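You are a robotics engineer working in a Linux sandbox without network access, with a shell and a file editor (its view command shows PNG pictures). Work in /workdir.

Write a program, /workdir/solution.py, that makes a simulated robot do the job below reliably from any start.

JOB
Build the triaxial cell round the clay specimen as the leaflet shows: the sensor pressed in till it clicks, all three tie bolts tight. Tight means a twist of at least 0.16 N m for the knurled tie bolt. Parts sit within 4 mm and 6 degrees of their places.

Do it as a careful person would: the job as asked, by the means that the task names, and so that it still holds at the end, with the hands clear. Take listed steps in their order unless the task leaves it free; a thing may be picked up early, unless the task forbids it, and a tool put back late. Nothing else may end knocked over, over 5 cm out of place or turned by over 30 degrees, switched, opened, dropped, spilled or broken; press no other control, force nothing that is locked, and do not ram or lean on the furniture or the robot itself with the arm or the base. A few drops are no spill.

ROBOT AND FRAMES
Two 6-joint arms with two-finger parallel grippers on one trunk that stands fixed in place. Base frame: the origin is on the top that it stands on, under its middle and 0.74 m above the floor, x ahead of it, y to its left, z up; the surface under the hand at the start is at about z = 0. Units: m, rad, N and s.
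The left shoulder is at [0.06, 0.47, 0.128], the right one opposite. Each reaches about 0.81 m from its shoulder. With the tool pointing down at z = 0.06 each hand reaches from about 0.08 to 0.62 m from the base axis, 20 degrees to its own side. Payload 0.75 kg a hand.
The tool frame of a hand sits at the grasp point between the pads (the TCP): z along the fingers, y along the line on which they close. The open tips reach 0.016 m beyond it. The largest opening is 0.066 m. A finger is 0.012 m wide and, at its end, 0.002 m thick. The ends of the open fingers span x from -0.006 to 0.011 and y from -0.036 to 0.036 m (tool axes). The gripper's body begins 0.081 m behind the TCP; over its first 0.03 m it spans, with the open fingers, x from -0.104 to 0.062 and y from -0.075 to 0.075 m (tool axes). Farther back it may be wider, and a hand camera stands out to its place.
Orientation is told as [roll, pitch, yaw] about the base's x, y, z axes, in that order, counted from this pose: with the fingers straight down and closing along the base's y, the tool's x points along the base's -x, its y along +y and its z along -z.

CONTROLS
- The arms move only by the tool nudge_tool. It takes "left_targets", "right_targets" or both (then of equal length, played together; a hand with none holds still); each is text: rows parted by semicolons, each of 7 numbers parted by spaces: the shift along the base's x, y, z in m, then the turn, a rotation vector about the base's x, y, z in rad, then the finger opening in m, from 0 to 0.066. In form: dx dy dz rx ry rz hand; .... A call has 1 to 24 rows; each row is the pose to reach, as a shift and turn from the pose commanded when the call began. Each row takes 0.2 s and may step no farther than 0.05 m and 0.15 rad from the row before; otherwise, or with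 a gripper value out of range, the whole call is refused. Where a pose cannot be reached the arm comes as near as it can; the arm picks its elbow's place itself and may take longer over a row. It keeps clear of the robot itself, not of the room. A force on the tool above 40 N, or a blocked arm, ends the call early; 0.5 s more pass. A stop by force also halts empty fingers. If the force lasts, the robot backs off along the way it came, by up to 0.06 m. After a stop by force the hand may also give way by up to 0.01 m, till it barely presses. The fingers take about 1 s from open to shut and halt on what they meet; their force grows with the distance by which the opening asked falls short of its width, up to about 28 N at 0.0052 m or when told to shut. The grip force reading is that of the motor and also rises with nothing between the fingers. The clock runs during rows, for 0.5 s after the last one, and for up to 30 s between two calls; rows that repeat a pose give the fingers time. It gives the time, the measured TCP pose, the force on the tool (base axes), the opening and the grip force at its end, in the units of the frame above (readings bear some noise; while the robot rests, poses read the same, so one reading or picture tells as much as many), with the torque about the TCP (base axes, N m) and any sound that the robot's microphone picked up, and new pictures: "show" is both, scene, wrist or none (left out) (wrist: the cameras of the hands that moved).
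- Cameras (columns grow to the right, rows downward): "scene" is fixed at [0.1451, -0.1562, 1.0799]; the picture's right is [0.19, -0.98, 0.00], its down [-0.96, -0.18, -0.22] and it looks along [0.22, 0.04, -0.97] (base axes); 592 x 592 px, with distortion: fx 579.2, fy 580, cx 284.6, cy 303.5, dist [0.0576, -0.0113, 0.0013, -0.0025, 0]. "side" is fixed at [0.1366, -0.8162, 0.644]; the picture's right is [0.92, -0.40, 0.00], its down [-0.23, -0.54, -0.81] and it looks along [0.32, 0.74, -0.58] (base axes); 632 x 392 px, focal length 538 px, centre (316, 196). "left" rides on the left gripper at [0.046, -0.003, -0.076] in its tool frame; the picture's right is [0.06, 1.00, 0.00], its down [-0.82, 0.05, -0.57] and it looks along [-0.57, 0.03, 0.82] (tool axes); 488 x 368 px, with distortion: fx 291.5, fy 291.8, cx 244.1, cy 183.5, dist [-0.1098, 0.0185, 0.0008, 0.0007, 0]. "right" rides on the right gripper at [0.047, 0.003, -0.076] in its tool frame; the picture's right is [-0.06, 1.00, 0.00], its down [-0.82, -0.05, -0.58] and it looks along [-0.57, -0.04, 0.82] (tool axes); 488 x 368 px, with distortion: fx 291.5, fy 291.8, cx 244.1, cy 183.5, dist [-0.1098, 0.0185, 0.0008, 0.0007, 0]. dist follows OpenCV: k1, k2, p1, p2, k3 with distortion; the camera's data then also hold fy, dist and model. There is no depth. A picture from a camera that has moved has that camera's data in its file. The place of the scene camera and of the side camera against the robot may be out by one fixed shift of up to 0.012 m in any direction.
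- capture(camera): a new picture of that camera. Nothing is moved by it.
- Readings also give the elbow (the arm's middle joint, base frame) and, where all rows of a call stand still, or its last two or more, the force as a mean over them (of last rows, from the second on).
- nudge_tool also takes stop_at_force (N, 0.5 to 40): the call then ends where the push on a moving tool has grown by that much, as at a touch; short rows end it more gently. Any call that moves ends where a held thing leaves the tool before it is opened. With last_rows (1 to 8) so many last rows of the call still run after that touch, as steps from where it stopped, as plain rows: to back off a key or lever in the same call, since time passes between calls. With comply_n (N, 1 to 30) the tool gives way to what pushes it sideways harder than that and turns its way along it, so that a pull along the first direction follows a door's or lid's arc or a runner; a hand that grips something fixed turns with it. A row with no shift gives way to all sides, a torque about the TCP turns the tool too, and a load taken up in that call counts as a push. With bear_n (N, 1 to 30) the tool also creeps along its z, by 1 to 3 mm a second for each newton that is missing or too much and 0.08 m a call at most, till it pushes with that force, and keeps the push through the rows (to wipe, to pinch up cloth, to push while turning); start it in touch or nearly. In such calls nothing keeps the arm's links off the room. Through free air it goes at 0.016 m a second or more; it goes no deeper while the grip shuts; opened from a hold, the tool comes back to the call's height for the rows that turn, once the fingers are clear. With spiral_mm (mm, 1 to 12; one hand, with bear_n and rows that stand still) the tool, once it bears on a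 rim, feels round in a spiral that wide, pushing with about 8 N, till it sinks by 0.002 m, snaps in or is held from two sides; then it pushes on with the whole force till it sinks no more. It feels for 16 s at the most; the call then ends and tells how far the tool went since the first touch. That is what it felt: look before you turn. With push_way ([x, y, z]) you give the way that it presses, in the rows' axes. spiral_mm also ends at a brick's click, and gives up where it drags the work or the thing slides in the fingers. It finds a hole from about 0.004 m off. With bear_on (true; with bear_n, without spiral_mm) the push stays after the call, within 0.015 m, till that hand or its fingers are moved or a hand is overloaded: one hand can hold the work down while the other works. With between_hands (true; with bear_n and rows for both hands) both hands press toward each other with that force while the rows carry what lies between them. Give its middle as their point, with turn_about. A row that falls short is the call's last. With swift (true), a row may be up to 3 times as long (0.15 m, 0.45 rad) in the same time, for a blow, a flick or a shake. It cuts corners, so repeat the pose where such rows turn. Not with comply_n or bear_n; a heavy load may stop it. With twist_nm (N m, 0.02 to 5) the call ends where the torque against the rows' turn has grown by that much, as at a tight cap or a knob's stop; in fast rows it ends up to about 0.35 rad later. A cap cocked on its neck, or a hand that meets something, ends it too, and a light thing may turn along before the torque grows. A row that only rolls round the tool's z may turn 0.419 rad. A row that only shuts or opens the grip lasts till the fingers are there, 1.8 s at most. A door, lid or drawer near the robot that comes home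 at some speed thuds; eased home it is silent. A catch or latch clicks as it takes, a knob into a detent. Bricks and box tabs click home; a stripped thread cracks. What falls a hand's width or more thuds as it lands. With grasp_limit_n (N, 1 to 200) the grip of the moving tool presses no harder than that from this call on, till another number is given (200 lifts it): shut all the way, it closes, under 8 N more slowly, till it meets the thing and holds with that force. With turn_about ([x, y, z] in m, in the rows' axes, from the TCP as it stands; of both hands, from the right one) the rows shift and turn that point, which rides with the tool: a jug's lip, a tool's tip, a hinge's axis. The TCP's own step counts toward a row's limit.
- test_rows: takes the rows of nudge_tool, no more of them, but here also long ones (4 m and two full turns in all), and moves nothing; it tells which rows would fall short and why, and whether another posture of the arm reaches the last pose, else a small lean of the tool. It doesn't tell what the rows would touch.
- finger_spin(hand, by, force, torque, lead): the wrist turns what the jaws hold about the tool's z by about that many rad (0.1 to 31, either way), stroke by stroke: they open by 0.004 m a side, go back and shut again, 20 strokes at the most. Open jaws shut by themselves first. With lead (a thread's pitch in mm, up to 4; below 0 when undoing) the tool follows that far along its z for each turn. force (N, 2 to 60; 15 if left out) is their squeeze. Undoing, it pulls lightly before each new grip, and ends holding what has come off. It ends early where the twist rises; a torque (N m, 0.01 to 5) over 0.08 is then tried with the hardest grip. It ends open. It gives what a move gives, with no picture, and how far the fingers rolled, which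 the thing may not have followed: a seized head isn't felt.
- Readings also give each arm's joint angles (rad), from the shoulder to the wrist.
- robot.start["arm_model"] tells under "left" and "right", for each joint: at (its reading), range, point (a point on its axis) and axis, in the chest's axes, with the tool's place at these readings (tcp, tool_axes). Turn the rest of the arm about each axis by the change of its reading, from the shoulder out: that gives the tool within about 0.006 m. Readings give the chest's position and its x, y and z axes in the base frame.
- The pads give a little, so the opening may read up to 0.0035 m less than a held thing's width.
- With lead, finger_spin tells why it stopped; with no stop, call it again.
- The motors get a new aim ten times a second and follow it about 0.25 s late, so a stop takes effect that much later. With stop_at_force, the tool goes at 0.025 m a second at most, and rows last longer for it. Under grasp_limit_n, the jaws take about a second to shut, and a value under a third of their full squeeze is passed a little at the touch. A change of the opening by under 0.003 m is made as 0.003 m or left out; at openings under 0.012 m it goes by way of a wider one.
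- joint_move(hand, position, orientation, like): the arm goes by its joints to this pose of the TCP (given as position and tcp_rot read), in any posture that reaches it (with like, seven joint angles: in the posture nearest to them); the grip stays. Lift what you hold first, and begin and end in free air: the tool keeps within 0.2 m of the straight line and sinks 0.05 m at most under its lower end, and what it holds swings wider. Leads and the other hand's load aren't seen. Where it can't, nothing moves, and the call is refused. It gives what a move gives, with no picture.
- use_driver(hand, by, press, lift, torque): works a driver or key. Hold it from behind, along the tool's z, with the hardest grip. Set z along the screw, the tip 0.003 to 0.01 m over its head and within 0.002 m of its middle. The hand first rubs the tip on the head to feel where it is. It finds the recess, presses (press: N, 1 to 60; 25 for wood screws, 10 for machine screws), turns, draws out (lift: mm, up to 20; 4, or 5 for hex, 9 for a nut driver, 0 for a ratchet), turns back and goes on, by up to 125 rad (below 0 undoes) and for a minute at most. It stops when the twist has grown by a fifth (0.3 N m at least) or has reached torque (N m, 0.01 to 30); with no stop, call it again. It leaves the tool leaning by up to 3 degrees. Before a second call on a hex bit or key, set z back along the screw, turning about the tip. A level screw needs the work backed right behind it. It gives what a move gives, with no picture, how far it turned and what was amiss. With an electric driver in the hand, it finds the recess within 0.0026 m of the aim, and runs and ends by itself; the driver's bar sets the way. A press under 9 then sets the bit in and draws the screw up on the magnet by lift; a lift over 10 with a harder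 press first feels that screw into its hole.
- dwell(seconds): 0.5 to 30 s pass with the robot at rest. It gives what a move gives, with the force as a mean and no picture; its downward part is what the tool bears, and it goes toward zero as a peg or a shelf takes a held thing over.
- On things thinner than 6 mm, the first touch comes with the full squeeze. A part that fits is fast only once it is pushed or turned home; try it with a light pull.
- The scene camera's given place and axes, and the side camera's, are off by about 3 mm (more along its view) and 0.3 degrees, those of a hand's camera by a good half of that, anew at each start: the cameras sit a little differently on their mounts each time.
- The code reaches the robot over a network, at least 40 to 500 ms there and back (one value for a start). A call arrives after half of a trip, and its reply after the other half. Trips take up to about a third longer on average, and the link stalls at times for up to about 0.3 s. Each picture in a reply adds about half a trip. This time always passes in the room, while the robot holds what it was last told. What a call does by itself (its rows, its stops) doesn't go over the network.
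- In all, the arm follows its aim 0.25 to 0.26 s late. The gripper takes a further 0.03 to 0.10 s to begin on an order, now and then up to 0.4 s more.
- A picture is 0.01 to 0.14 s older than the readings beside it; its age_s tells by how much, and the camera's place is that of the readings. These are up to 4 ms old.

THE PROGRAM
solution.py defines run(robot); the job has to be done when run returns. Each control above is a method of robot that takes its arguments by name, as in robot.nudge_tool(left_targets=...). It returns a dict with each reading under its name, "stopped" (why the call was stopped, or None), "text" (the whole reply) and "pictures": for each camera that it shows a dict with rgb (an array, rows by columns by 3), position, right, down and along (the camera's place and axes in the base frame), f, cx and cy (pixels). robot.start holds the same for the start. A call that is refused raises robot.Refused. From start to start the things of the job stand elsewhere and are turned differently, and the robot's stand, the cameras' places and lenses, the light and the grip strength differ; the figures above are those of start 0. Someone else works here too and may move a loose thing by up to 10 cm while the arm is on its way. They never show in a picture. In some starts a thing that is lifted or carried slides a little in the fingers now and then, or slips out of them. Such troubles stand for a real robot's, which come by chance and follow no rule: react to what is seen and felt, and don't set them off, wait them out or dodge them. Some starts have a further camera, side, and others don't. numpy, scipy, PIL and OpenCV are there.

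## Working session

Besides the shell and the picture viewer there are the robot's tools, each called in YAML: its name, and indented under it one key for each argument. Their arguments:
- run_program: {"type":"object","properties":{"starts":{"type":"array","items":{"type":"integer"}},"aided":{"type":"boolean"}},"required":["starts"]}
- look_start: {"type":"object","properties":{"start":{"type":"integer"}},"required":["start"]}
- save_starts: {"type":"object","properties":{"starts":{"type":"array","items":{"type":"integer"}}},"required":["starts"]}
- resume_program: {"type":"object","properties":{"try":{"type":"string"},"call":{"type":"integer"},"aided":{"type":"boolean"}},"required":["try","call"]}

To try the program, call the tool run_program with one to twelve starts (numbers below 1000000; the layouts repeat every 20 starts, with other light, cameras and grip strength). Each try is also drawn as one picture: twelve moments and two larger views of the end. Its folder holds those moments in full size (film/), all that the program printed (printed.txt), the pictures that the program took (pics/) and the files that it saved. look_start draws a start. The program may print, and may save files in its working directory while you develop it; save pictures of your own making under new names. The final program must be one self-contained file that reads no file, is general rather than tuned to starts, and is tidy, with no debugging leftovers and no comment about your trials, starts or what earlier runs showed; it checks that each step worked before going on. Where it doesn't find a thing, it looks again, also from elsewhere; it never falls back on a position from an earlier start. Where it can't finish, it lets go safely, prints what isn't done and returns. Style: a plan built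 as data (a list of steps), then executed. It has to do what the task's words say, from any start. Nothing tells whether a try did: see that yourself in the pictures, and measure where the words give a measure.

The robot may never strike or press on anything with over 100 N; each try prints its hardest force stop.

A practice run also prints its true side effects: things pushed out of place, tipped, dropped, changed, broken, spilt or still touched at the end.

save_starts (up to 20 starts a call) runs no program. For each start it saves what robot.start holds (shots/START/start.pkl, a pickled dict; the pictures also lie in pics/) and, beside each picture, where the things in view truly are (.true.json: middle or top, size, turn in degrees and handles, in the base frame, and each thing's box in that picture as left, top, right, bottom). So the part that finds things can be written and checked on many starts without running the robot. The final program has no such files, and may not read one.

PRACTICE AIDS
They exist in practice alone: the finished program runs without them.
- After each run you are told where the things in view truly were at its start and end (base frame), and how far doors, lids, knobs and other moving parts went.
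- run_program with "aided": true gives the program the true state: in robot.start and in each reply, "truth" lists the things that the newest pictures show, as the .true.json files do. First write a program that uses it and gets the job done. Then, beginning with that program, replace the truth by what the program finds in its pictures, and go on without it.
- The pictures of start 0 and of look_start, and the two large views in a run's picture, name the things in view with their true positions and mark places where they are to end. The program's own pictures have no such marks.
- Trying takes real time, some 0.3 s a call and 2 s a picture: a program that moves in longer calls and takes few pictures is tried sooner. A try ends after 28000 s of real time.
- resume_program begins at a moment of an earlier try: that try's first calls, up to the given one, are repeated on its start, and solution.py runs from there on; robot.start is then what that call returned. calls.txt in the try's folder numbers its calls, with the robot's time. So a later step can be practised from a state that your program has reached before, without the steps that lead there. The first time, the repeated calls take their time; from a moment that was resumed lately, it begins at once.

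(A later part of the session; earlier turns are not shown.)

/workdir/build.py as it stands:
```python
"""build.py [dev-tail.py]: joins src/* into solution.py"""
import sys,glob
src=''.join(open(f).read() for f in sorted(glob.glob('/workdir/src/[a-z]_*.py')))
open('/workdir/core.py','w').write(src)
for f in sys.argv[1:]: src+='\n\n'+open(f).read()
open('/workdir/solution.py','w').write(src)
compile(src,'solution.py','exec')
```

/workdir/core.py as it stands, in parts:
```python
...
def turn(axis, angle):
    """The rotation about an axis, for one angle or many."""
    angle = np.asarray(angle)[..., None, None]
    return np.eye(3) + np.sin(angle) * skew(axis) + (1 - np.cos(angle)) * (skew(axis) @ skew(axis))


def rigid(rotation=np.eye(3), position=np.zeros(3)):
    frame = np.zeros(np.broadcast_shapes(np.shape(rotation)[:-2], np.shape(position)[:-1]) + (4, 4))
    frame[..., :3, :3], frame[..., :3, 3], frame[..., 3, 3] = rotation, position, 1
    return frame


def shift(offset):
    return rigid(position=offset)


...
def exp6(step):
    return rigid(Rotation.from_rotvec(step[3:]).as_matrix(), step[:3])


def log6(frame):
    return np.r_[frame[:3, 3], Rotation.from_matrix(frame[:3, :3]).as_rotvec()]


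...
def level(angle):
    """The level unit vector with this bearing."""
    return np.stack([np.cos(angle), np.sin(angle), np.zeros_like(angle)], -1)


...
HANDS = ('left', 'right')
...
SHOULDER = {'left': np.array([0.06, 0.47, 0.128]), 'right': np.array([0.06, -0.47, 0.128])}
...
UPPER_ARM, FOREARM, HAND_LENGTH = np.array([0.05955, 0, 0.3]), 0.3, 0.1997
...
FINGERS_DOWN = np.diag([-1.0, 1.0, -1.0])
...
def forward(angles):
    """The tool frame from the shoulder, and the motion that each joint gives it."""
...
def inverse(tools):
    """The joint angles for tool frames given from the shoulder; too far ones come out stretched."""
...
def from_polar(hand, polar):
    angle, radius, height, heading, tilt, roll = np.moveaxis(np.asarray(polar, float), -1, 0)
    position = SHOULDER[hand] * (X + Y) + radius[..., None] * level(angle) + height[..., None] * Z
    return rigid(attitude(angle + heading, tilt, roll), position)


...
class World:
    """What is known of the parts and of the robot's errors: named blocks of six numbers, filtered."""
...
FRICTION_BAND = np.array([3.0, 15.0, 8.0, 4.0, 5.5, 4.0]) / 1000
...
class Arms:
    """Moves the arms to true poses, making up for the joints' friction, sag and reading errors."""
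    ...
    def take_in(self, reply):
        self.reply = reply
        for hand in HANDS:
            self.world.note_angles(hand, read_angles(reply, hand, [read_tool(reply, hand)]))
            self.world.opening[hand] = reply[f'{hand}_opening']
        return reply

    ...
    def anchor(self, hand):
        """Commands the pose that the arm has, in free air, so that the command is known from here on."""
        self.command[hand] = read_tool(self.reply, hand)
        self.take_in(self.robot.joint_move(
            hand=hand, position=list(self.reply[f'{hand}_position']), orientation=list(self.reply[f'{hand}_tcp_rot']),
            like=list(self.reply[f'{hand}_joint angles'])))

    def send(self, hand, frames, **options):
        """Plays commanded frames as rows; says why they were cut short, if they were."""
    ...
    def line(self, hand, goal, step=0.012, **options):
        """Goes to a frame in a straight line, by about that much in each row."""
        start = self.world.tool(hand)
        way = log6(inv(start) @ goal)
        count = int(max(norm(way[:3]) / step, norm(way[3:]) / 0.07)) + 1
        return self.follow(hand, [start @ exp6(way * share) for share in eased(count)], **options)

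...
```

```bash
cd /workdir; cat > fit_fric.py <<'E'
import os;os.environ['OPENBLAS_NUM_THREADS']='1'
from core import *
import pickle
from scipy.optimize import least_squares
np.set_printoptions(precision=1,suppress=True,linewidth=200)
def lever(q):
    T,M=forward(q);e=turn(Z,q[0])@turn(Y,q[1])@UPPER_ARM;tip=T[:3,3];w=tip-HAND_LENGTH*T[:3,2]
    pts=[(e*.6,.8,2),((e+w)/2,.85,4),(w+.085*T[:3,2]-.01*T[:3,0],1.0,6)]
    t=np.zeros(6)
    for p,m,n in pts: t[:n]+=-9.81*m*(M[:3,:n].T+np.cross(M[3:,:n].T,p))[:,2]
    return t
for run in('007_start4','007_start9'):
  L=pickle.load(open(f'runs/{run}/log.pkl','rb'))
  for h in HANDS:
    E=[e for e in L if e[0]==h][2:]
    G=np.array([lever(e[3]) for e in E]);out=[]
    n=max(len(e[2]) for e in E);A=np.array([np.vstack([e[2][-8:],]) if len(e[2])>=8 else np.vstack([np.full((8-len(e[2]),6),np.nan),e[2]]) for e in E])
    Q0=np.array([e[1] for e in E]);Q1=np.array([e[3] for e in E]);T=np.array([min(e[4],5) if len(e[2])==20 else .9 for e in E])
    for j in range(6):
        def pred(x):
            q=Q0[:,j].copy();s=x[0]+x[1]*G[:,j];b=x[2]+x[3]*abs(G[:,j])
            for k in range(8):
                c=A[:,k,j]+s;q=np.where(np.isnan(c),q,np.clip(q,c-b,c+b))
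            return q+(c-q)*(1-np.exp(-T*x[4]*100))
        o=least_squares(lambda x:np.r_[(pred(x)-Q1[:,j])*1000,x[[1,3]]*20],[0,.002,FRICTION_BAND[j],0,.001],loss='soft_l1',x_scale=.001)
        r=o.fun[:-2];print(run,h,j,'off,grav,band,bandload,creep',np.round(o.x*1000,2),'G %.1f..%.1f'%(G[:,j].min(),G[:,j].max()),'rms %.2f mad %.2f'%(r.std(),np.median(abs(r))*1.48))
E
python3 fit_fric.py
```

```text
007_start4 left 0 off,grav,band,bandload,creep [ 0.7 -0.   2.2  0.  -0.4] G 0.0..0.0 rms 1.88 mad 1.73
007_start4 left 1 off,grav,band,bandload,creep [-2.4  3.4  9.1  1.4 -0. ] G 2.8..9.6 rms 1.92 mad 1.02
007_start4 left 2 off,grav,band,bandload,creep [13.2 -1.6 10.4 -0.4  1.4] G 3.7..4.7 rms 3.25 mad 2.73
007_start4 left 3 off,grav,band,bandload,creep [-0.5 11.2  3.8  0.4  0.2] G -0.5..0.6 rms 2.45 mad 2.35
007_start4 left 4 off,grav,band,bandload,creep [ 0.2  7.2  4.4 -0.5  1.1] G -0.1..0.5 rms 2.82 mad 2.42
007_start4 left 5 off,grav,band,bandload,creep [  1.   11.8   3.9 -17.3  -0.8] G -0.0..0.0 rms 3.23 mad 3.00
007_start4 right 0 off,grav,band,bandload,creep [-0.1 -0.   2.6  0.  -0.1] G 0.0..0.0 rms 1.72 mad 1.45
007_start4 right 1 off,grav,band,bandload,creep [4.9 2.3 9.6 1.3 0.6] G 2.9..10.1 rms 2.75 mad 2.45
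007_start4 right 2 off,grav,band,bandload,creep [24.5 -4.1 26.8 -4.4  0.8] G 4.0..4.7 rms 4.00 mad 2.82
007_start4 right 3 off,grav,band,bandload,creep [ 0.   8.5  3.2 -2.6  0.8] G -0.3..0.4 rms 2.47 mad 1.89
007_start4 right 4 off,grav,band,bandload,creep [-0.2  5.9  3.4  0.3  0.7] G -0.1..0.5 rms 3.05 mad 2.76
007_start4 right 5 off,grav,band,bandload,creep [ -0.9  -3.6   2.5 -16.   -0.5] G -0.0..0.0 rms 3.60 mad 3.37
007_start9 left 0 off,grav,band,bandload,creep [0.2 0.  2.2 0.  0.5] G 0.0..0.0 rms 1.38 mad 0.90
007_start9 left 1 off,grav,band,bandload,creep [2.5 2.6 8.5 1.3 0.2] G 2.1..9.9 rms 1.62 mad 1.18
007_start9 left 2 off,grav,band,bandload,creep [ 5.   0.3 14.3 -1.4  0.6] G 3.9..4.8 rms 2.52 mad 2.20
007_start9 left 3 off,grav,band,bandload,creep [ 0.1 10.7  1.6 -1.  -1.5] G -0.3..0.3 rms 3.45 mad 2.61
007_start9 left 4 off,grav,band,bandload,creep [-0.9  8.8 -0.3  7.1  0.6] G 0.1..0.6 rms 2.49 mad 1.66
007_start9 left 5 off,grav,band,bandload,creep [ 0.7 -4.6  3.2  1.3 -0.8] G -0.0..0.0 rms 4.07 mad 3.42
007_start9 right 0 off,grav,band,bandload,creep [0.6 0.  1.7 0.  0.5] G 0.0..0.0 rms 1.28 mad 1.24
007_start9 right 1 off,grav,band,bandload,creep [2.4 2.6 6.8 1.6 0.4] G 3.1..8.9 rms 2.20 mad 1.20
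007_start9 right 2 off,grav,band,bandload,creep [-0.9  1.6 16.9 -2.1  2.4] G 3.6..4.7 rms 2.48 mad 2.37
007_start9 right 3 off,grav,band,bandload,creep [-0.6  7.8  1.5  2.2 -0.8] G -0.5..0.5 rms 2.26 mad 1.95
007_start9 right 4 off,grav,band,bandload,creep [ 1.2  3.5  3.4 -3.   1.3] G -0.2..0.5 rms 2.12 mad 1.92
007_start9 right 5 off,grav,band,bandload,creep [ 0.3 -6.   2.6  0.1 -0.5] G -0.0..0.0 rms 3.20 mad 2.40
```

```bash
cd /workdir; python3 - <<'E'
from core import *
import pickle
np.set_printoptions(precision=1,suppress=True,linewidth=220)
L=pickle.load(open('runs/007_start4/log.pkl','rb'))
E=[e for e in L if e[0]=='right'][2:]
for e in E[:32]:
    h,q0,A,q1,t,s,r=e
    jr=np.array(r[h+'_joint angles'])[[0,1,3,4,5,6]]
    print('%2d %.1f'%(len(A),t),' | '.join('%6.1f %5.1f %5.1f %5.1f'%((A[-1,j]-q0[j])*1e3,(A[-2,j]-A[-1,j])*1e3,(q1[j]-A[-1,j])*1e3,(jr[j]-q1[j])*1e3) for j in(0,3,4,5)))
E
```

```text
18 4.2  -15.8  -2.8  -0.2   0.0 |  286.1   4.1  -1.0  -0.2 | -279.3   4.6   4.1  -0.4 | -979.9  -3.7  -2.1  -0.4
 4 1.4    0.2  -0.8  -0.5   0.4 |    1.4   4.4  -1.0  -0.7 |   -4.8  -4.2   1.0   0.5 |    2.2   1.5  -2.3  -0.3
 7 2.0    0.6   0.3  -0.8   0.7 |    3.3   4.5   1.5  -0.4 | -140.6  -3.7   1.2  -0.0 |  -39.7  -3.7  -5.8  -0.8
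 4 1.4    0.9   2.8   1.5   0.3 |   -2.5  -4.0  -6.4  -0.6 |   -0.7   3.4   2.0   0.6 |    7.5   2.8   6.4  -0.7
 4 1.4    1.7   2.4   1.6  -0.1 |    8.4   2.3  -1.1  -0.9 |    5.4   3.3   1.8   0.4 |   -4.4  -2.0   2.0  -0.4
 4 1.3   -2.1  -2.1   0.9   0.1 |    0.3  -2.0  -0.5  -0.8 |   -1.8   0.1   1.7   0.5 |   -2.6  -2.3  -0.2  -0.5
 8 2.2   -0.9   0.0   1.0   0.0 |    0.8  -0.3  -2.5  -0.0 |  -28.2  -3.3   2.6   0.1 |   -7.1  -2.0   1.5  -0.0
17 4.0 -256.3  -2.1   1.0   0.3 |  205.0  -2.4  -4.9  -0.2 | -729.2  -3.5   2.4   0.9 |  307.8   2.2   2.4  -0.2
 4 1.6   -1.0  -0.0  -0.8   0.1 |    6.5   2.0   0.8  -0.5 |   -2.6  -1.8   4.3   0.1 |   -3.0  -2.0  -6.7  -0.5
 8 2.3    0.8   1.0   2.6   0.7 |   97.6   2.0  -3.0  -0.0 | -129.4  -3.7   1.9   0.6 | -114.5  -2.0   0.0  -0.0
 4 1.5   -3.0  -2.0   3.2   0.5 |    3.8   2.4  -5.0  -0.8 |   -1.6   3.5   2.2  -0.1 |   -1.0  -2.5   5.6  -0.6
 4 1.5  -12.1  -2.4   2.4   1.2 |   10.8   3.2   2.6  -0.2 |    4.6   3.6   3.8   0.5 |  -17.1  -4.2  -5.8  -0.7
 4 1.4   -2.5  -1.1   0.4  -0.7 |   -5.3  -2.0  -1.4  -0.5 |   -4.5  -3.2   1.6  -0.6 |    9.3   2.3  -2.8  -0.3
 7 2.0   -0.0   2.1   1.5  -0.1 |   28.2   2.0  -2.7   0.0 |  -25.6  -2.8   6.4  -0.4 |  -28.3  -2.6  -0.2   0.2
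20 4.6   -1.5   0.0   1.0   0.3 |    2.7   0.0  -1.9  -0.7 |   -6.4   0.0   5.6   0.4 |    0.2   0.0  -0.6  -0.4
22 5.0   94.0   2.5  -0.6  -0.1 | -494.6  -2.4  -1.3  -0.8 |  904.2   3.8   5.4  -0.1 | -109.4  -3.1  -0.4  -0.6
 4 1.4    1.6   3.0  -1.6  -0.0 |    1.1  -2.4   0.3  -0.2 |   -5.9  -3.6  -4.2  -0.1 |    0.0  -3.3  -5.8  -0.8
 7 2.0    2.7   3.6  -2.3   0.6 |    1.4   1.7   0.6  -0.2 | -115.5  -2.8  -0.0   0.4 |   -8.1  -2.0  -6.0  -0.7
 4 1.4    3.2   4.1   2.0  -0.6 |   -0.9  -2.9  -4.0  -0.3 |    0.3   2.8  -0.3   0.4 |    7.3   2.0  -1.5  -0.5
 4 1.3   -1.1  -3.3   0.8  -0.3 |    5.9   2.0  -0.4  -0.8 |  -14.1  -2.9  -3.8   0.3 |    0.6  -2.0   0.4  -0.5
 4 1.4   -1.1  -3.5   0.8   0.0 |   -0.4  -2.0  -3.9  -0.4 |    5.6   2.8   0.3  -0.6 |   -2.0  -2.9   2.0  -0.5
 7 2.0   -1.0  -0.5   0.7   0.3 |    5.9   2.0   0.8  -0.2 |  -24.2  -2.8  -0.4   0.0 |   -6.7  -3.7  -5.1  -0.7
20 4.6  200.6   3.5   2.0  -0.3 | -213.7  -2.0   0.1  -0.6 | -475.4  -2.9  -1.0   0.4 | 1191.2   2.5   7.2  -0.1
 4 1.4   -2.6  -3.2   1.0   0.3 |   -0.6  -2.3   1.3  -0.3 |    1.2   2.1   4.9   0.3 |  -11.4  -2.0  -1.9  -0.8
 8 2.2   -0.9   0.2   1.8   0.4 |  -14.0  -2.7  -0.9  -0.4 | -140.7  -2.8   8.9   0.1 |   20.2   2.0  -1.7  -0.3
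 4 1.4   -1.8  -3.1   0.4   0.8 |    1.5   2.4  -1.6  -0.3 |  -12.4  -4.7   3.1   0.4 |    2.5   2.5   4.6  -0.5
 4 1.3    1.3   2.9   0.7  -0.3 |    1.3   2.4  -0.1  -0.4 |   -1.6   4.3   3.6   0.5 |   -5.0  -2.0  -2.2  -0.3
 4 1.5   -0.7   0.6   0.1   0.3 |   -0.1  -2.6  -3.5   0.2 |   -3.4   3.5   5.5   0.4 |    3.9   2.0   3.0  -0.2
 7 1.9   -0.1   0.9  -0.2   0.5 |    1.7  -0.2  -1.7   0.2 |  -33.1  -4.1  -0.7   0.2 |   -0.4   0.9   6.1   0.1
20 4.6    0.2   0.0  -0.9   0.2 |    1.7   0.0  -1.2  -0.3 |    0.7   0.0  -0.6   0.1 |   -6.1   0.0   4.5  -0.3
22 5.0   26.2  -3.0   1.2  -0.1 |   37.2   2.0  -1.1   0.6 |  914.1   2.9  -7.9  -0.0 |  484.0   2.0   0.8  -0.2
 4 1.4   -1.5  -3.1  -1.6  -0.0 |    0.7  -2.0   0.6   0.3 |   12.5   5.4   8.3   0.2 |   -0.1   2.4   0.1  -0.2
```

```bash
cd /workdir; cat > t_x.py <<'E'
def run(robot):
    np.set_printoptions(precision=1,suppress=True,linewidth=200)
    w=World(robot.start);a=Arms(robot,w);h='right'
    a.anchor(h);a.line(h,from_polar(h,[0,.3,.32,0,0,0]),.03);a.line(h,from_polar(h,[-.4,.42,.25,0.3,0.2,0]),.03)
    A=a.command[h].copy()
    def go(F,tag,n=3,m=1):
        c=a.command[h]
        a.send(h,[c@exp6(log6(inv(c)@F)*(k+1)/m) for k in range(m)]+[F]*(n-1));print(tag,(w.angles[h]-inverse(shift(-SHOULDER[h])@F))*1000)
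    for i in range(3): go(shift(.03*Z)@A,'up');go(A,'dn')
    for i in range(3): go(A,'hold')
    for i in range(5): go(shift(i%2*1e-4*Z)@A,'tiny')
    for i in range(3): go(shift(.004*Z)@A,'up4');go(A,'dn4')
    for i in range(2): go(shift(.03*Z)@A,'up slow',3,15);go(A,'dn slow',3,15)
    for i in range(12): go(A@exp6([0,0,0,0,0,.002*(i+1)]),'roll')
E
python3 build.py t_x.py
```

```text
(no output)
```

run_program:
  starts: [4]

```text
start 4: the program ran to its end; ended at 61 s after 39 calls; force stops 0; side effects: none; picture: runs/008_start4/film.png
truly, at the start (base frame, m): triaxial cell base middle [0.333, -0.1, 0.021], turned -90.0 degrees; porous stone middle [0.485, -0.045, 0.004], turned 171.0 degrees; clay specimen middle [0.487, 0.211, 0.035], turned -140.0 degrees; porous stone middle [0.111, -0.004, 0.004], turned 155.0 degrees; loading cap middle [0.219, 0.071, 0.008], turned 123.0 degrees; clear tube middle [0.294, 0.083, 0.066], turned 171.0 degrees; head plate middle [0.251, 0.27, 0.018], turned -73.0 degrees; loading ram middle [0.489, -0.138, 0.038], turned -169.0 degrees; pressure sensor middle [0.171, -0.155, 0.012], turned 163.0 degrees; knurled tie bolt middle [0.361, -0.317, 0.095], turned -103.0 degrees; knurled tie bolt middle [0.343, -0.395, 0.095], turned -103.0 degrees; knurled tie bolt middle [0.324, -0.473, 0.095], turned -103.0 degrees; bolt rack middle [0.302, -0.386, 0.024], turned -103.0 degrees; leaflet middle [0.654, -0.075, 0.133], turned -92.0 degrees
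truly, at the end (base frame, m): triaxial cell base middle [0.333, -0.1, 0.021], turned -90.0 degrees; porous stone middle [0.485, -0.045, 0.004], turned 171.0 degrees; clay specimen middle [0.487, 0.211, 0.035], turned -140.0 degrees; porous stone middle [0.111, -0.004, 0.004], turned 155.0 degrees; loading cap middle [0.219, 0.071, 0.008], turned 123.0 degrees; clear tube middle [0.294, 0.083, 0.066], turned 171.0 degrees; head plate middle [0.251, 0.27, 0.018], turned -73.0 degrees; loading ram middle [0.489, -0.138, 0.038], turned -169.0 degrees; pressure sensor middle [0.171, -0.155, 0.012], turned 163.0 degrees; knurled tie bolt middle [0.361, -0.317, 0.095], turned -103.0 degrees; knurled tie bolt middle [0.343, -0.395, 0.095], turned -103.0 degrees; knurled tie bolt middle [0.324, -0.473, 0.095], turned -103.0 degrees; bolt rack middle [0.302, -0.386, 0.024], turned -103.0 degrees; leaflet middle [0.654, -0.075, 0.133], turned -92.0 degrees
up [ 6.   6.8  6.3 -0.5  1.1  6. ]
dn [  5.9  21.8 -12.7  -0.9  14.5   6.6]
up [ 3.   8.8  1.1 -1.   4.9  0.1]
dn [  3.1  23.4 -20.4  -1.8  15.    5.9]
up [ 3.2  9.2 -2.2 -1.1  7.8  2.3]
dn [  3.3  25.  -12.2  -2.   14.1   3.8]
hold [  3.3  24.2 -10.   -2.   12.4   3.7]
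hold [ 3.3 24.2 -9.9 -2.  12.4  3.7]
hold [ 3.2 23.8 -8.5 -2.  11.9  3.6]
tiny [ 3.2 23.8 -8.4 -2.1 11.9  3.6]
tiny [ 3.2 23.8 -7.9 -2.1 11.5  3.6]
tiny [ 3.1 23.3 -7.  -2.1 11.4  3.6]
tiny [ 3.1 23.3 -6.1 -2.1  9.9  3.5]
tiny [ 2.7 23.3 -1.6 -2.   6.9  0.1]
up4 [ 1.9 21.8  8.2 -2.   0.2 -0.5]
dn4 [ 1.9 23.2 -6.2 -2.3  8.2 -0.1]
up4 [ 1.8 20.8  8.9 -2.4  1.7 -1. ]
dn4 [ 1.5 22.  -5.7 -2.  10.6 -0.3]
up4 [ 1.2 20.9  9.  -2.3  1.  -0.8]
dn4 [ 1.2 21.9 -5.1 -2.  10.3  0.1]
up slow [ 1.2  7.1 10.4 -1.8 -1.8 -4.5]
dn slow [ 0.8 22.  -1.1 -2.1  6.8  0.2]
up slow [-0.1  7.1 15.6 -1.4 -3.5 -5.2]
dn slow [-0.1 22.  -1.1 -2.   5.6  1.8]
roll [-0.  22.  -0.8 -2.   5.6 -0.2]
roll [-0.1 21.5  0.5 -2.   5.1 -2.2]
roll [-0.1 21.4  0.5 -2.   5.2 -4.2]
roll [-0.1 21.5  1.9  1.2  3.2 -2.5]
roll [-0.4 21.5  2.   1.2  3.2 -4.1]
roll [-0.2 20.5  2.6  1.1  3.3 -5.5]
roll [-0.6 20.   3.9  1.2  2.8 -6.8]
roll [-0.5 20.1  4.   1.2  2.8 -8.8]
roll [-0.5 20.1  3.9 -1.5  3.2 -1.7]
roll [-0.6 20.   3.8 -0.3  3.3 -3.8]
roll [-0.6 20.3  2.5 -0.3  3.8 -5.8]
roll [-0.7 20.   2.3 -0.1  3.4 -7.8]
```

```bash
cd /workdir; cat > t_x.py <<'E'
def run(robot):
    np.set_printoptions(precision=1,suppress=True,linewidth=200)
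    w=World(robot.start);a=Arms(robot,w);h='right'
    a.anchor(h);a.line(h,from_polar(h,[0,.3,.32,0,0,0]),.03);a.line(h,from_polar(h,[-.4,.42,.25,0.3,0.2,0]),.03)
    A=a.command[h].copy()
    def show(tag,F): print(tag,(w.angles[h]-inverse(shift(-SHOULDER[h])@F))*1000,a.reply['right_ft_force'],a.reply['right_wrist_torque'])
    def go(F,tag,n=3,m=1):
        c=a.command[h]
        a.send(h,[c@exp6(log6(inv(c)@F)*(k+1)/m) for k in range(m)]+[F]*(n-1));show(tag,F)
    show('start',A)
    for i in range(5): a.take_in(robot.dwell(seconds=2));show('dwell',A)
    for i in range(5): go(A,'hold',8)
    for i in range(8): go(shift((1-i%2)*1e-4*Z)@A,'tiny')
    go(shift(.03*Z)@A,'up');go(A,'dn')
    for i in range(6): a.take_in(robot.dwell(seconds=2));show('dwell',A)
    for i in range(14): go(shift(.0005*(i+1)*level(1.17))@A,'side')
    A=a.command[h].copy()
    for i in range(10): go(A@exp6([0,0,0,0,0,.02*(i+1)]),'roll',3,4)
E
python3 build.py t_x.py
```

```text
(no output)
```

run_program:
  starts: [4]

```text
start 4: the program ran to its end; ended at 93 s after 53 calls; force stops 0; side effects: none; picture: runs/009_start4/film.png
truly, at the start (base frame, m): triaxial cell base middle [0.333, -0.1, 0.021], turned -90.0 degrees; porous stone middle [0.485, -0.045, 0.004], turned 171.0 degrees; clay specimen middle [0.487, 0.211, 0.035], turned -140.0 degrees; porous stone middle [0.111, -0.004, 0.004], turned 155.0 degrees; loading cap middle [0.219, 0.071, 0.008], turned 123.0 degrees; clear tube middle [0.294, 0.083, 0.066], turned 171.0 degrees; head plate middle [0.251, 0.27, 0.018], turned -73.0 degrees; loading ram middle [0.489, -0.138, 0.038], turned -169.0 degrees; pressure sensor middle [0.171, -0.155, 0.012], turned 163.0 degrees; knurled tie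 bolt middle [0.361, -0.317, 0.095], turned -103.0 degrees; knurled tie bolt middle [0.343, -0.395, 0.095], turned -103.0 degrees; knurled tie bolt middle [0.324, -0.473, 0.095], turned -103.0 degrees; bolt rack middle [0.302, -0.386, 0.024], turned -103.0 degrees; leaflet middle [0.654, -0.075, 0.133], turned -92.0 degrees
truly, at the end (base frame, m): triaxial cell base middle [0.333, -0.1, 0.021], turned -90.0 degrees; porous stone middle [0.485, -0.045, 0.004], turned 171.0 degrees; clay specimen middle [0.487, 0.211, 0.035], turned -140.0 degrees; porous stone middle [0.111, -0.004, 0.004], turned 155.0 degrees; loading cap middle [0.219, 0.071, 0.008], turned 123.0 degrees; clear tube middle [0.294, 0.083, 0.066], turned 171.0 degrees; head plate middle [0.251, 0.27, 0.018], turned -73.0 degrees; loading ram middle [0.489, -0.138, 0.038], turned -169.0 degrees; pressure sensor middle [0.171, -0.155, 0.012], turned 163.0 degrees; knurled tie bolt middle [0.361, -0.317, 0.095], turned -103.0 degrees; knurled tie bolt middle [0.343, -0.395, 0.095], turned -103.0 degrees; knurled tie bolt middle [0.324, -0.473, 0.095], turned -103.0 degrees; bolt rack middle [0.302, -0.386, 0.024], turned -103.0 degrees; leaflet middle [0.654, -0.075, 0.133], turned -92.0 degrees
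 -0.7, 3.5] [0.01, 0.19, -0.03]
tiny [ 1.  16.6  1.9 -0.   3.2  0.2] [3.5, -1.2, 2.0] [0.05, 0.16, -0.03]
up [-2.   0.8 22.7  0.5 -8.5 -7.2] [-10.5, 5.3, -9.9] [-0.18, -0.27, -0.04]
dn [-2.7 16.4  0.4  0.5  2.6 -4.6] [6.9, -1.5, 6.2] [0.06, 0.37, -0.03]
dwell [-3.  16.7  2.1  0.7  1.5 -4.7] [5.1, -2.3, 4.0] [0.05, 0.31, -0.02]
dwell [-4.2 16.4  3.4  1.   0.9 -4.4] [4.3, -2.3, 3.8] [0.05, 0.25, -0.02]
dwell [-4.3 16.6  3.6  0.9  0.8 -4.5] [3.4, -0.5, 2.8] [0.07, 0.22, -0.02]
dwell [-4.3 16.3  5.1  1.5  0.8 -5. ] [2.3, -0.3, 2.8] [0.05, 0.21, -0.03]
dwell [-4.5 16.3  5.6  1.4  0.3 -5.1] [1.9, -0.5, 1.9] [0.01, 0.13, -0.07]
dwell [-4.5 16.3  5.7  1.4  0.3 -5.1] [2.4, -1.3, 1.5] [0.01, 0.09, -0.02]
side [-5.8 15.4  6.1  1.6  0.4 -6.4] [-0.3, -0.2, -0.1] [-0.05, -0.03, -0.02]
side [-6.2 15.4  6.   1.9  0.5 -6.2] [-1.0, -0.5, -0.8] [-0.01, -0.01, 0.02]
side [-6.6 15.4  5.8  1.9  0.7 -7.1] [3.0, -2.6, 1.5] [-0.04, -0.01, -0.01]
side [-5.8 15.5  6.1  2.1  0.7 -6.4] [1.9, -1.8, 1.3] [0.01, 0.0, 0.01]
side [-6.6 15.   7.3  2.4  0.4 -6.9] [0.5, -0.3, -1.1] [-0.08, -0.17, 0.02]
side [-2.8 15.2  7.   2.9  0.3 -3.8] [2.1, -1.8, 1.1] [0.09, 0.04, 0.05]
side [-4.1 15.3  7.1  3.1  0.3 -5.1] [2.2, -1.5, 0.7] [0.09, 0.0, 0.0]
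side [-5.4 15.3  7.   3.4  0.4 -6.4] [1.5, -2.4, 1.1] [0.07, 0.0, 0.05]
side [-3.3 15.   7.1  3.3  0.7 -4.6] [-0.6, -0.9, -0.8] [0.06, 0.0, 0.01]
side [-1.4 15.1  6.8  3.3  0.6 -2.2] [-0.4, -0.6, -1.2] [0.08, 0.04, -0.02]
side [-2.6 15.1  6.7  3.6  0.7 -3.5] [0.1, -1.6, -0.8] [0.08, 0.0, 0.03]
side [-3.9 15.1  6.6  3.8  0.8 -4.8] [-0.8, -1.0, -0.3] [0.05, -0.03, 0.02]
side [-5.1 15.1  6.6  4.1  0.9 -6.1] [-0.1, -1.0, -0.6] [0.08, 0.0, 0.05]
side [-3.  14.7  6.8  3.5  1.3 -4.2] [-0.6, 0.1, -0.9] [0.1, -0.05, 0.02]
roll [-2.5 15.1  5.5  3.1  1.7 -8.9] [-2.5, 0.8, -2.4] [-0.1, -0.32, 0.02]
roll [-2.3 15.   5.6  3.4  1.7 -7.1] [4.5, -1.6, 2.8] [0.04, 0.01, 0.01]
roll [-1.9 14.9  5.5  3.3  1.6 -4.6] [-4.2, 1.4, -2.9] [-0.03, -0.12, 0.01]
roll [-1.7 14.9  5.2  3.3  2.4 -2.6] [-2.3, -0.2, -3.9] [-0.08, -0.32, 0.02]
roll [-1.8 15.   4.9  3.1  1.8 -8.3] [-0.2, -0.9, 0.1] [0.01, -0.06, 0.02]
roll [-1.5 15.2  5.   3.1  2.2 -8.8] [-2.4, 0.4, -1.8] [-0.02, -0.12, 0.03]
roll [-1.7 14.9  4.8  2.7  2.1 -6.6] [-3.6, 2.3, -3.3] [0.03, -0.14, 0.03]
roll [-1.5 15.4  3.4  3.2  2.4 -2.1] [-0.1, -0.9, 0.5] [-0.01, -0.06, 0.01]
roll [-1.7 15.5  3.5  2.7  2.6  0.5] [-1.0, 1.2, -1.9] [0.06, -0.05, 0.07]
roll [-1.6 15.4  3.3  3.2  2.6 -6. ] [-2.1, 1.2, -1.7] [-0.01, -0.11, 0.04]
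```

```bash
cd /workdir; head -22 runs/009_start4/printed.txt | cut -c1-100; cat > fit_q.py <<'E'
import os;os.environ['OPENBLAS_NUM_THREADS']='1'
from core import *
import pickle
np.set_printoptions(precision=2,suppress=True,linewidth=200)
X_=[];R_=[]
for run in('007_start4','007_start9'):
  L=pickle.load(open(f'runs/{run}/log.pkl','rb'))
  for h in HANDS:
    for e in [e for e in L if e[0]==h][2:]:
        A=e[2]
        if len(A)==20: continue
        F=shift(SHOULDER[h])@forward(A[-2])[0]
        X_.append((h,F,A[-2],e[3],np.sign(A[-2]-A[-1])))
F=np.array([x[1] for x in X_]);Aq=np.array([x[2] for x in X_]);Q=np.array([x[3] for x in X_]);S=np.array([x[4] for x in X_])
res=(Q-Aq+S*FRICTION_BAND*.7)[:,3:];res-=res.mean(0)
sh=np.array([SHOULDER[x[0]] for x in X_])
def test(R):
    d=(inverse(rigid(R,F[:,:3,3]-sh))-Aq)[:,3:];return np.array([np.corrcoef(d[:,j],res[:,j])[0,1] for j in range(3)])
best=[]
for nm,B in(('rel',FINGERS_DOWN),('abs',np.eye(3))):
  r=Rotation.from_matrix(F[:,:3,:3]@B)
  for st in(.004,.005,np.radians(.5),.01,.0117,np.pi/256,1/128,1/127,1/256,1/255,np.radians(1),.02,.002):
    rd=lambda v:np.round(v/st)*st
    for k,R in(('xyz',Rotation.from_euler('xyz',rd(r.as_euler('xyz')))),('XYZ',Rotation.from_euler('XYZ',rd(r.as_euler('XYZ')))),('rv',Rotation.from_rotvec(rd(r.as_rotvec()))),('q',Rotation.from_quat(rd(r.as_quat()))),('m',Rotation.from_matrix(rd(r.as_matrix())))):
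        c=test(R.as_matrix()@B);best.append((c.mean(),nm,round(st,4),k,c))
for b in sorted(best,key=lambda b:-b[0])[:5]: print(b)
E
python3 fit_q.py
```

```text
start [ 3.2 17.1 -5.1  0.2  4.8  3.6] [7.4, -4.8, 6.0] [0.19, 0.33, 0.02]
dwell [ 4.5 17.  -3.3 -0.3  4.8  3.3] [-1.3, 0.2, -1.1] [-0.08, -0.11, -0.01]
dwell [ 4.6 17.  -3.3 -0.3  4.8  3.3] [0.3, -0.2, 0.5] [-0.05, -0.08, 0.0]
dwell [ 4.7 16.9 -3.4 -0.3  4.9  3.4] [0.4, 0.0, -1.1] [-0.09, -0.02, -0.04]
dwell [ 4.8 16.9 -3.4 -0.2  4.9  3.4] [-0.1, -0.1, 0.0] [-0.04, -0.01, 0.01]
dwell [ 4.8 16.9 -3.4 -0.2  4.9  3.4] [0.8, -0.3, -0.3] [-0.04, -0.04, 0.04]
hold [ 4.8 16.9 -3.4 -0.2  4.9  3.4] [0.4, -0.8, 0.2] [-0.05, -0.02, 0.0]
hold [ 4.8 16.7 -3.5 -0.2  5.   3.4] [-0.5, -0.3, -0.2] [-0.05, -0.03, 0.01]
hold [ 4.8 16.7 -3.6 -0.2  5.   3.4] [-0.1, -0.1, -0.7] [0.01, 0.01, 0.04]
hold [ 4.8 16.7 -3.6 -0.2  5.   3.4] [0.4, -0.1, 0.0] [-0.03, -0.01, 0.02]
hold [ 4.9 16.6 -3.5 -0.2  5.   3.5] [0.4, 0.8, 0.1] [-0.02, -0.05, 0.0]
tiny [ 4.8 16.6 -3.2 -0.2  4.7  3.4] [0.9, -0.1, 0.5] [-0.07, -0.05, 0.0]
tiny [ 4.3 16.6 -1.5 -0.1  4.8  3.6] [7.6, -3.1, 6.4] [0.12, 0.28, -0.03]
tiny [ 4.3 16.7 -0.9 -0.1  4.4  3.5] [8.3, -1.7, 5.1] [0.05, 0.26, -0.01]
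tiny [ 1.4 16.6  0.3 -0.7  4.6  0.1] [6.2, -2.6, 4.0] [0.04, 0.23, 0.0]
tiny [ 1.4 16.6  0.9 -0.7  4.2  0. ] [5.3, -1.0, 3.7] [0.06, 0.23, 0.02]
tiny [ 1.3 16.8  1.2 -0.   3.5 -0. ] [4.6, -1.7, 3.0] [0.03, 0.22, 0.0]
tiny [ 1.  16.6  2.2 -0.   2.8  0.2] [4.3, -0.7, 3.5] [0.01, 0.19, -0.03]
tiny [ 1.  16.6  1.9 -0.   3.2  0.2] [3.5, -1.2, 2.0] [0.05, 0.16, -0.03]
up [-2.   0.8 22.7  0.5 -8.5 -7.2] [-10.5, 5.3, -9.9] [-0.18, -0.27, -0.04]
dn [-2.7 16.4  0.4  0.5  2.6 -4.6] [6.9, -1.5, 6.2] [0.06, 0.37, -0.03]
dwell [-3.  16.7  2.1  0.7  1.5 -4.7] [5.1, -2.3, 4.0] [0.05, 0.31, -0.02]
(np.float64(0.1266542229343549), 'rel', 0.02, 'XYZ', array([0.19, 0.07, 0.11]))
(np.float64(0.10637263869470222), 'rel', np.float64(0.0175), 'm', array([ 0.18, -0.03,  0.17]))
(np.float64(0.10637263869470205), 'abs', np.float64(0.0175), 'm', array([ 0.18, -0.03,  0.17]))
(np.float64(0.08465977188281132), 'abs', 0.02, 'XYZ', array([0.13, 0.02, 0.1 ]))
(np.float64(0.0829149014847652), 'abs', 0.005, 'q', array([ 0.12,  0.15, -0.02]))
```

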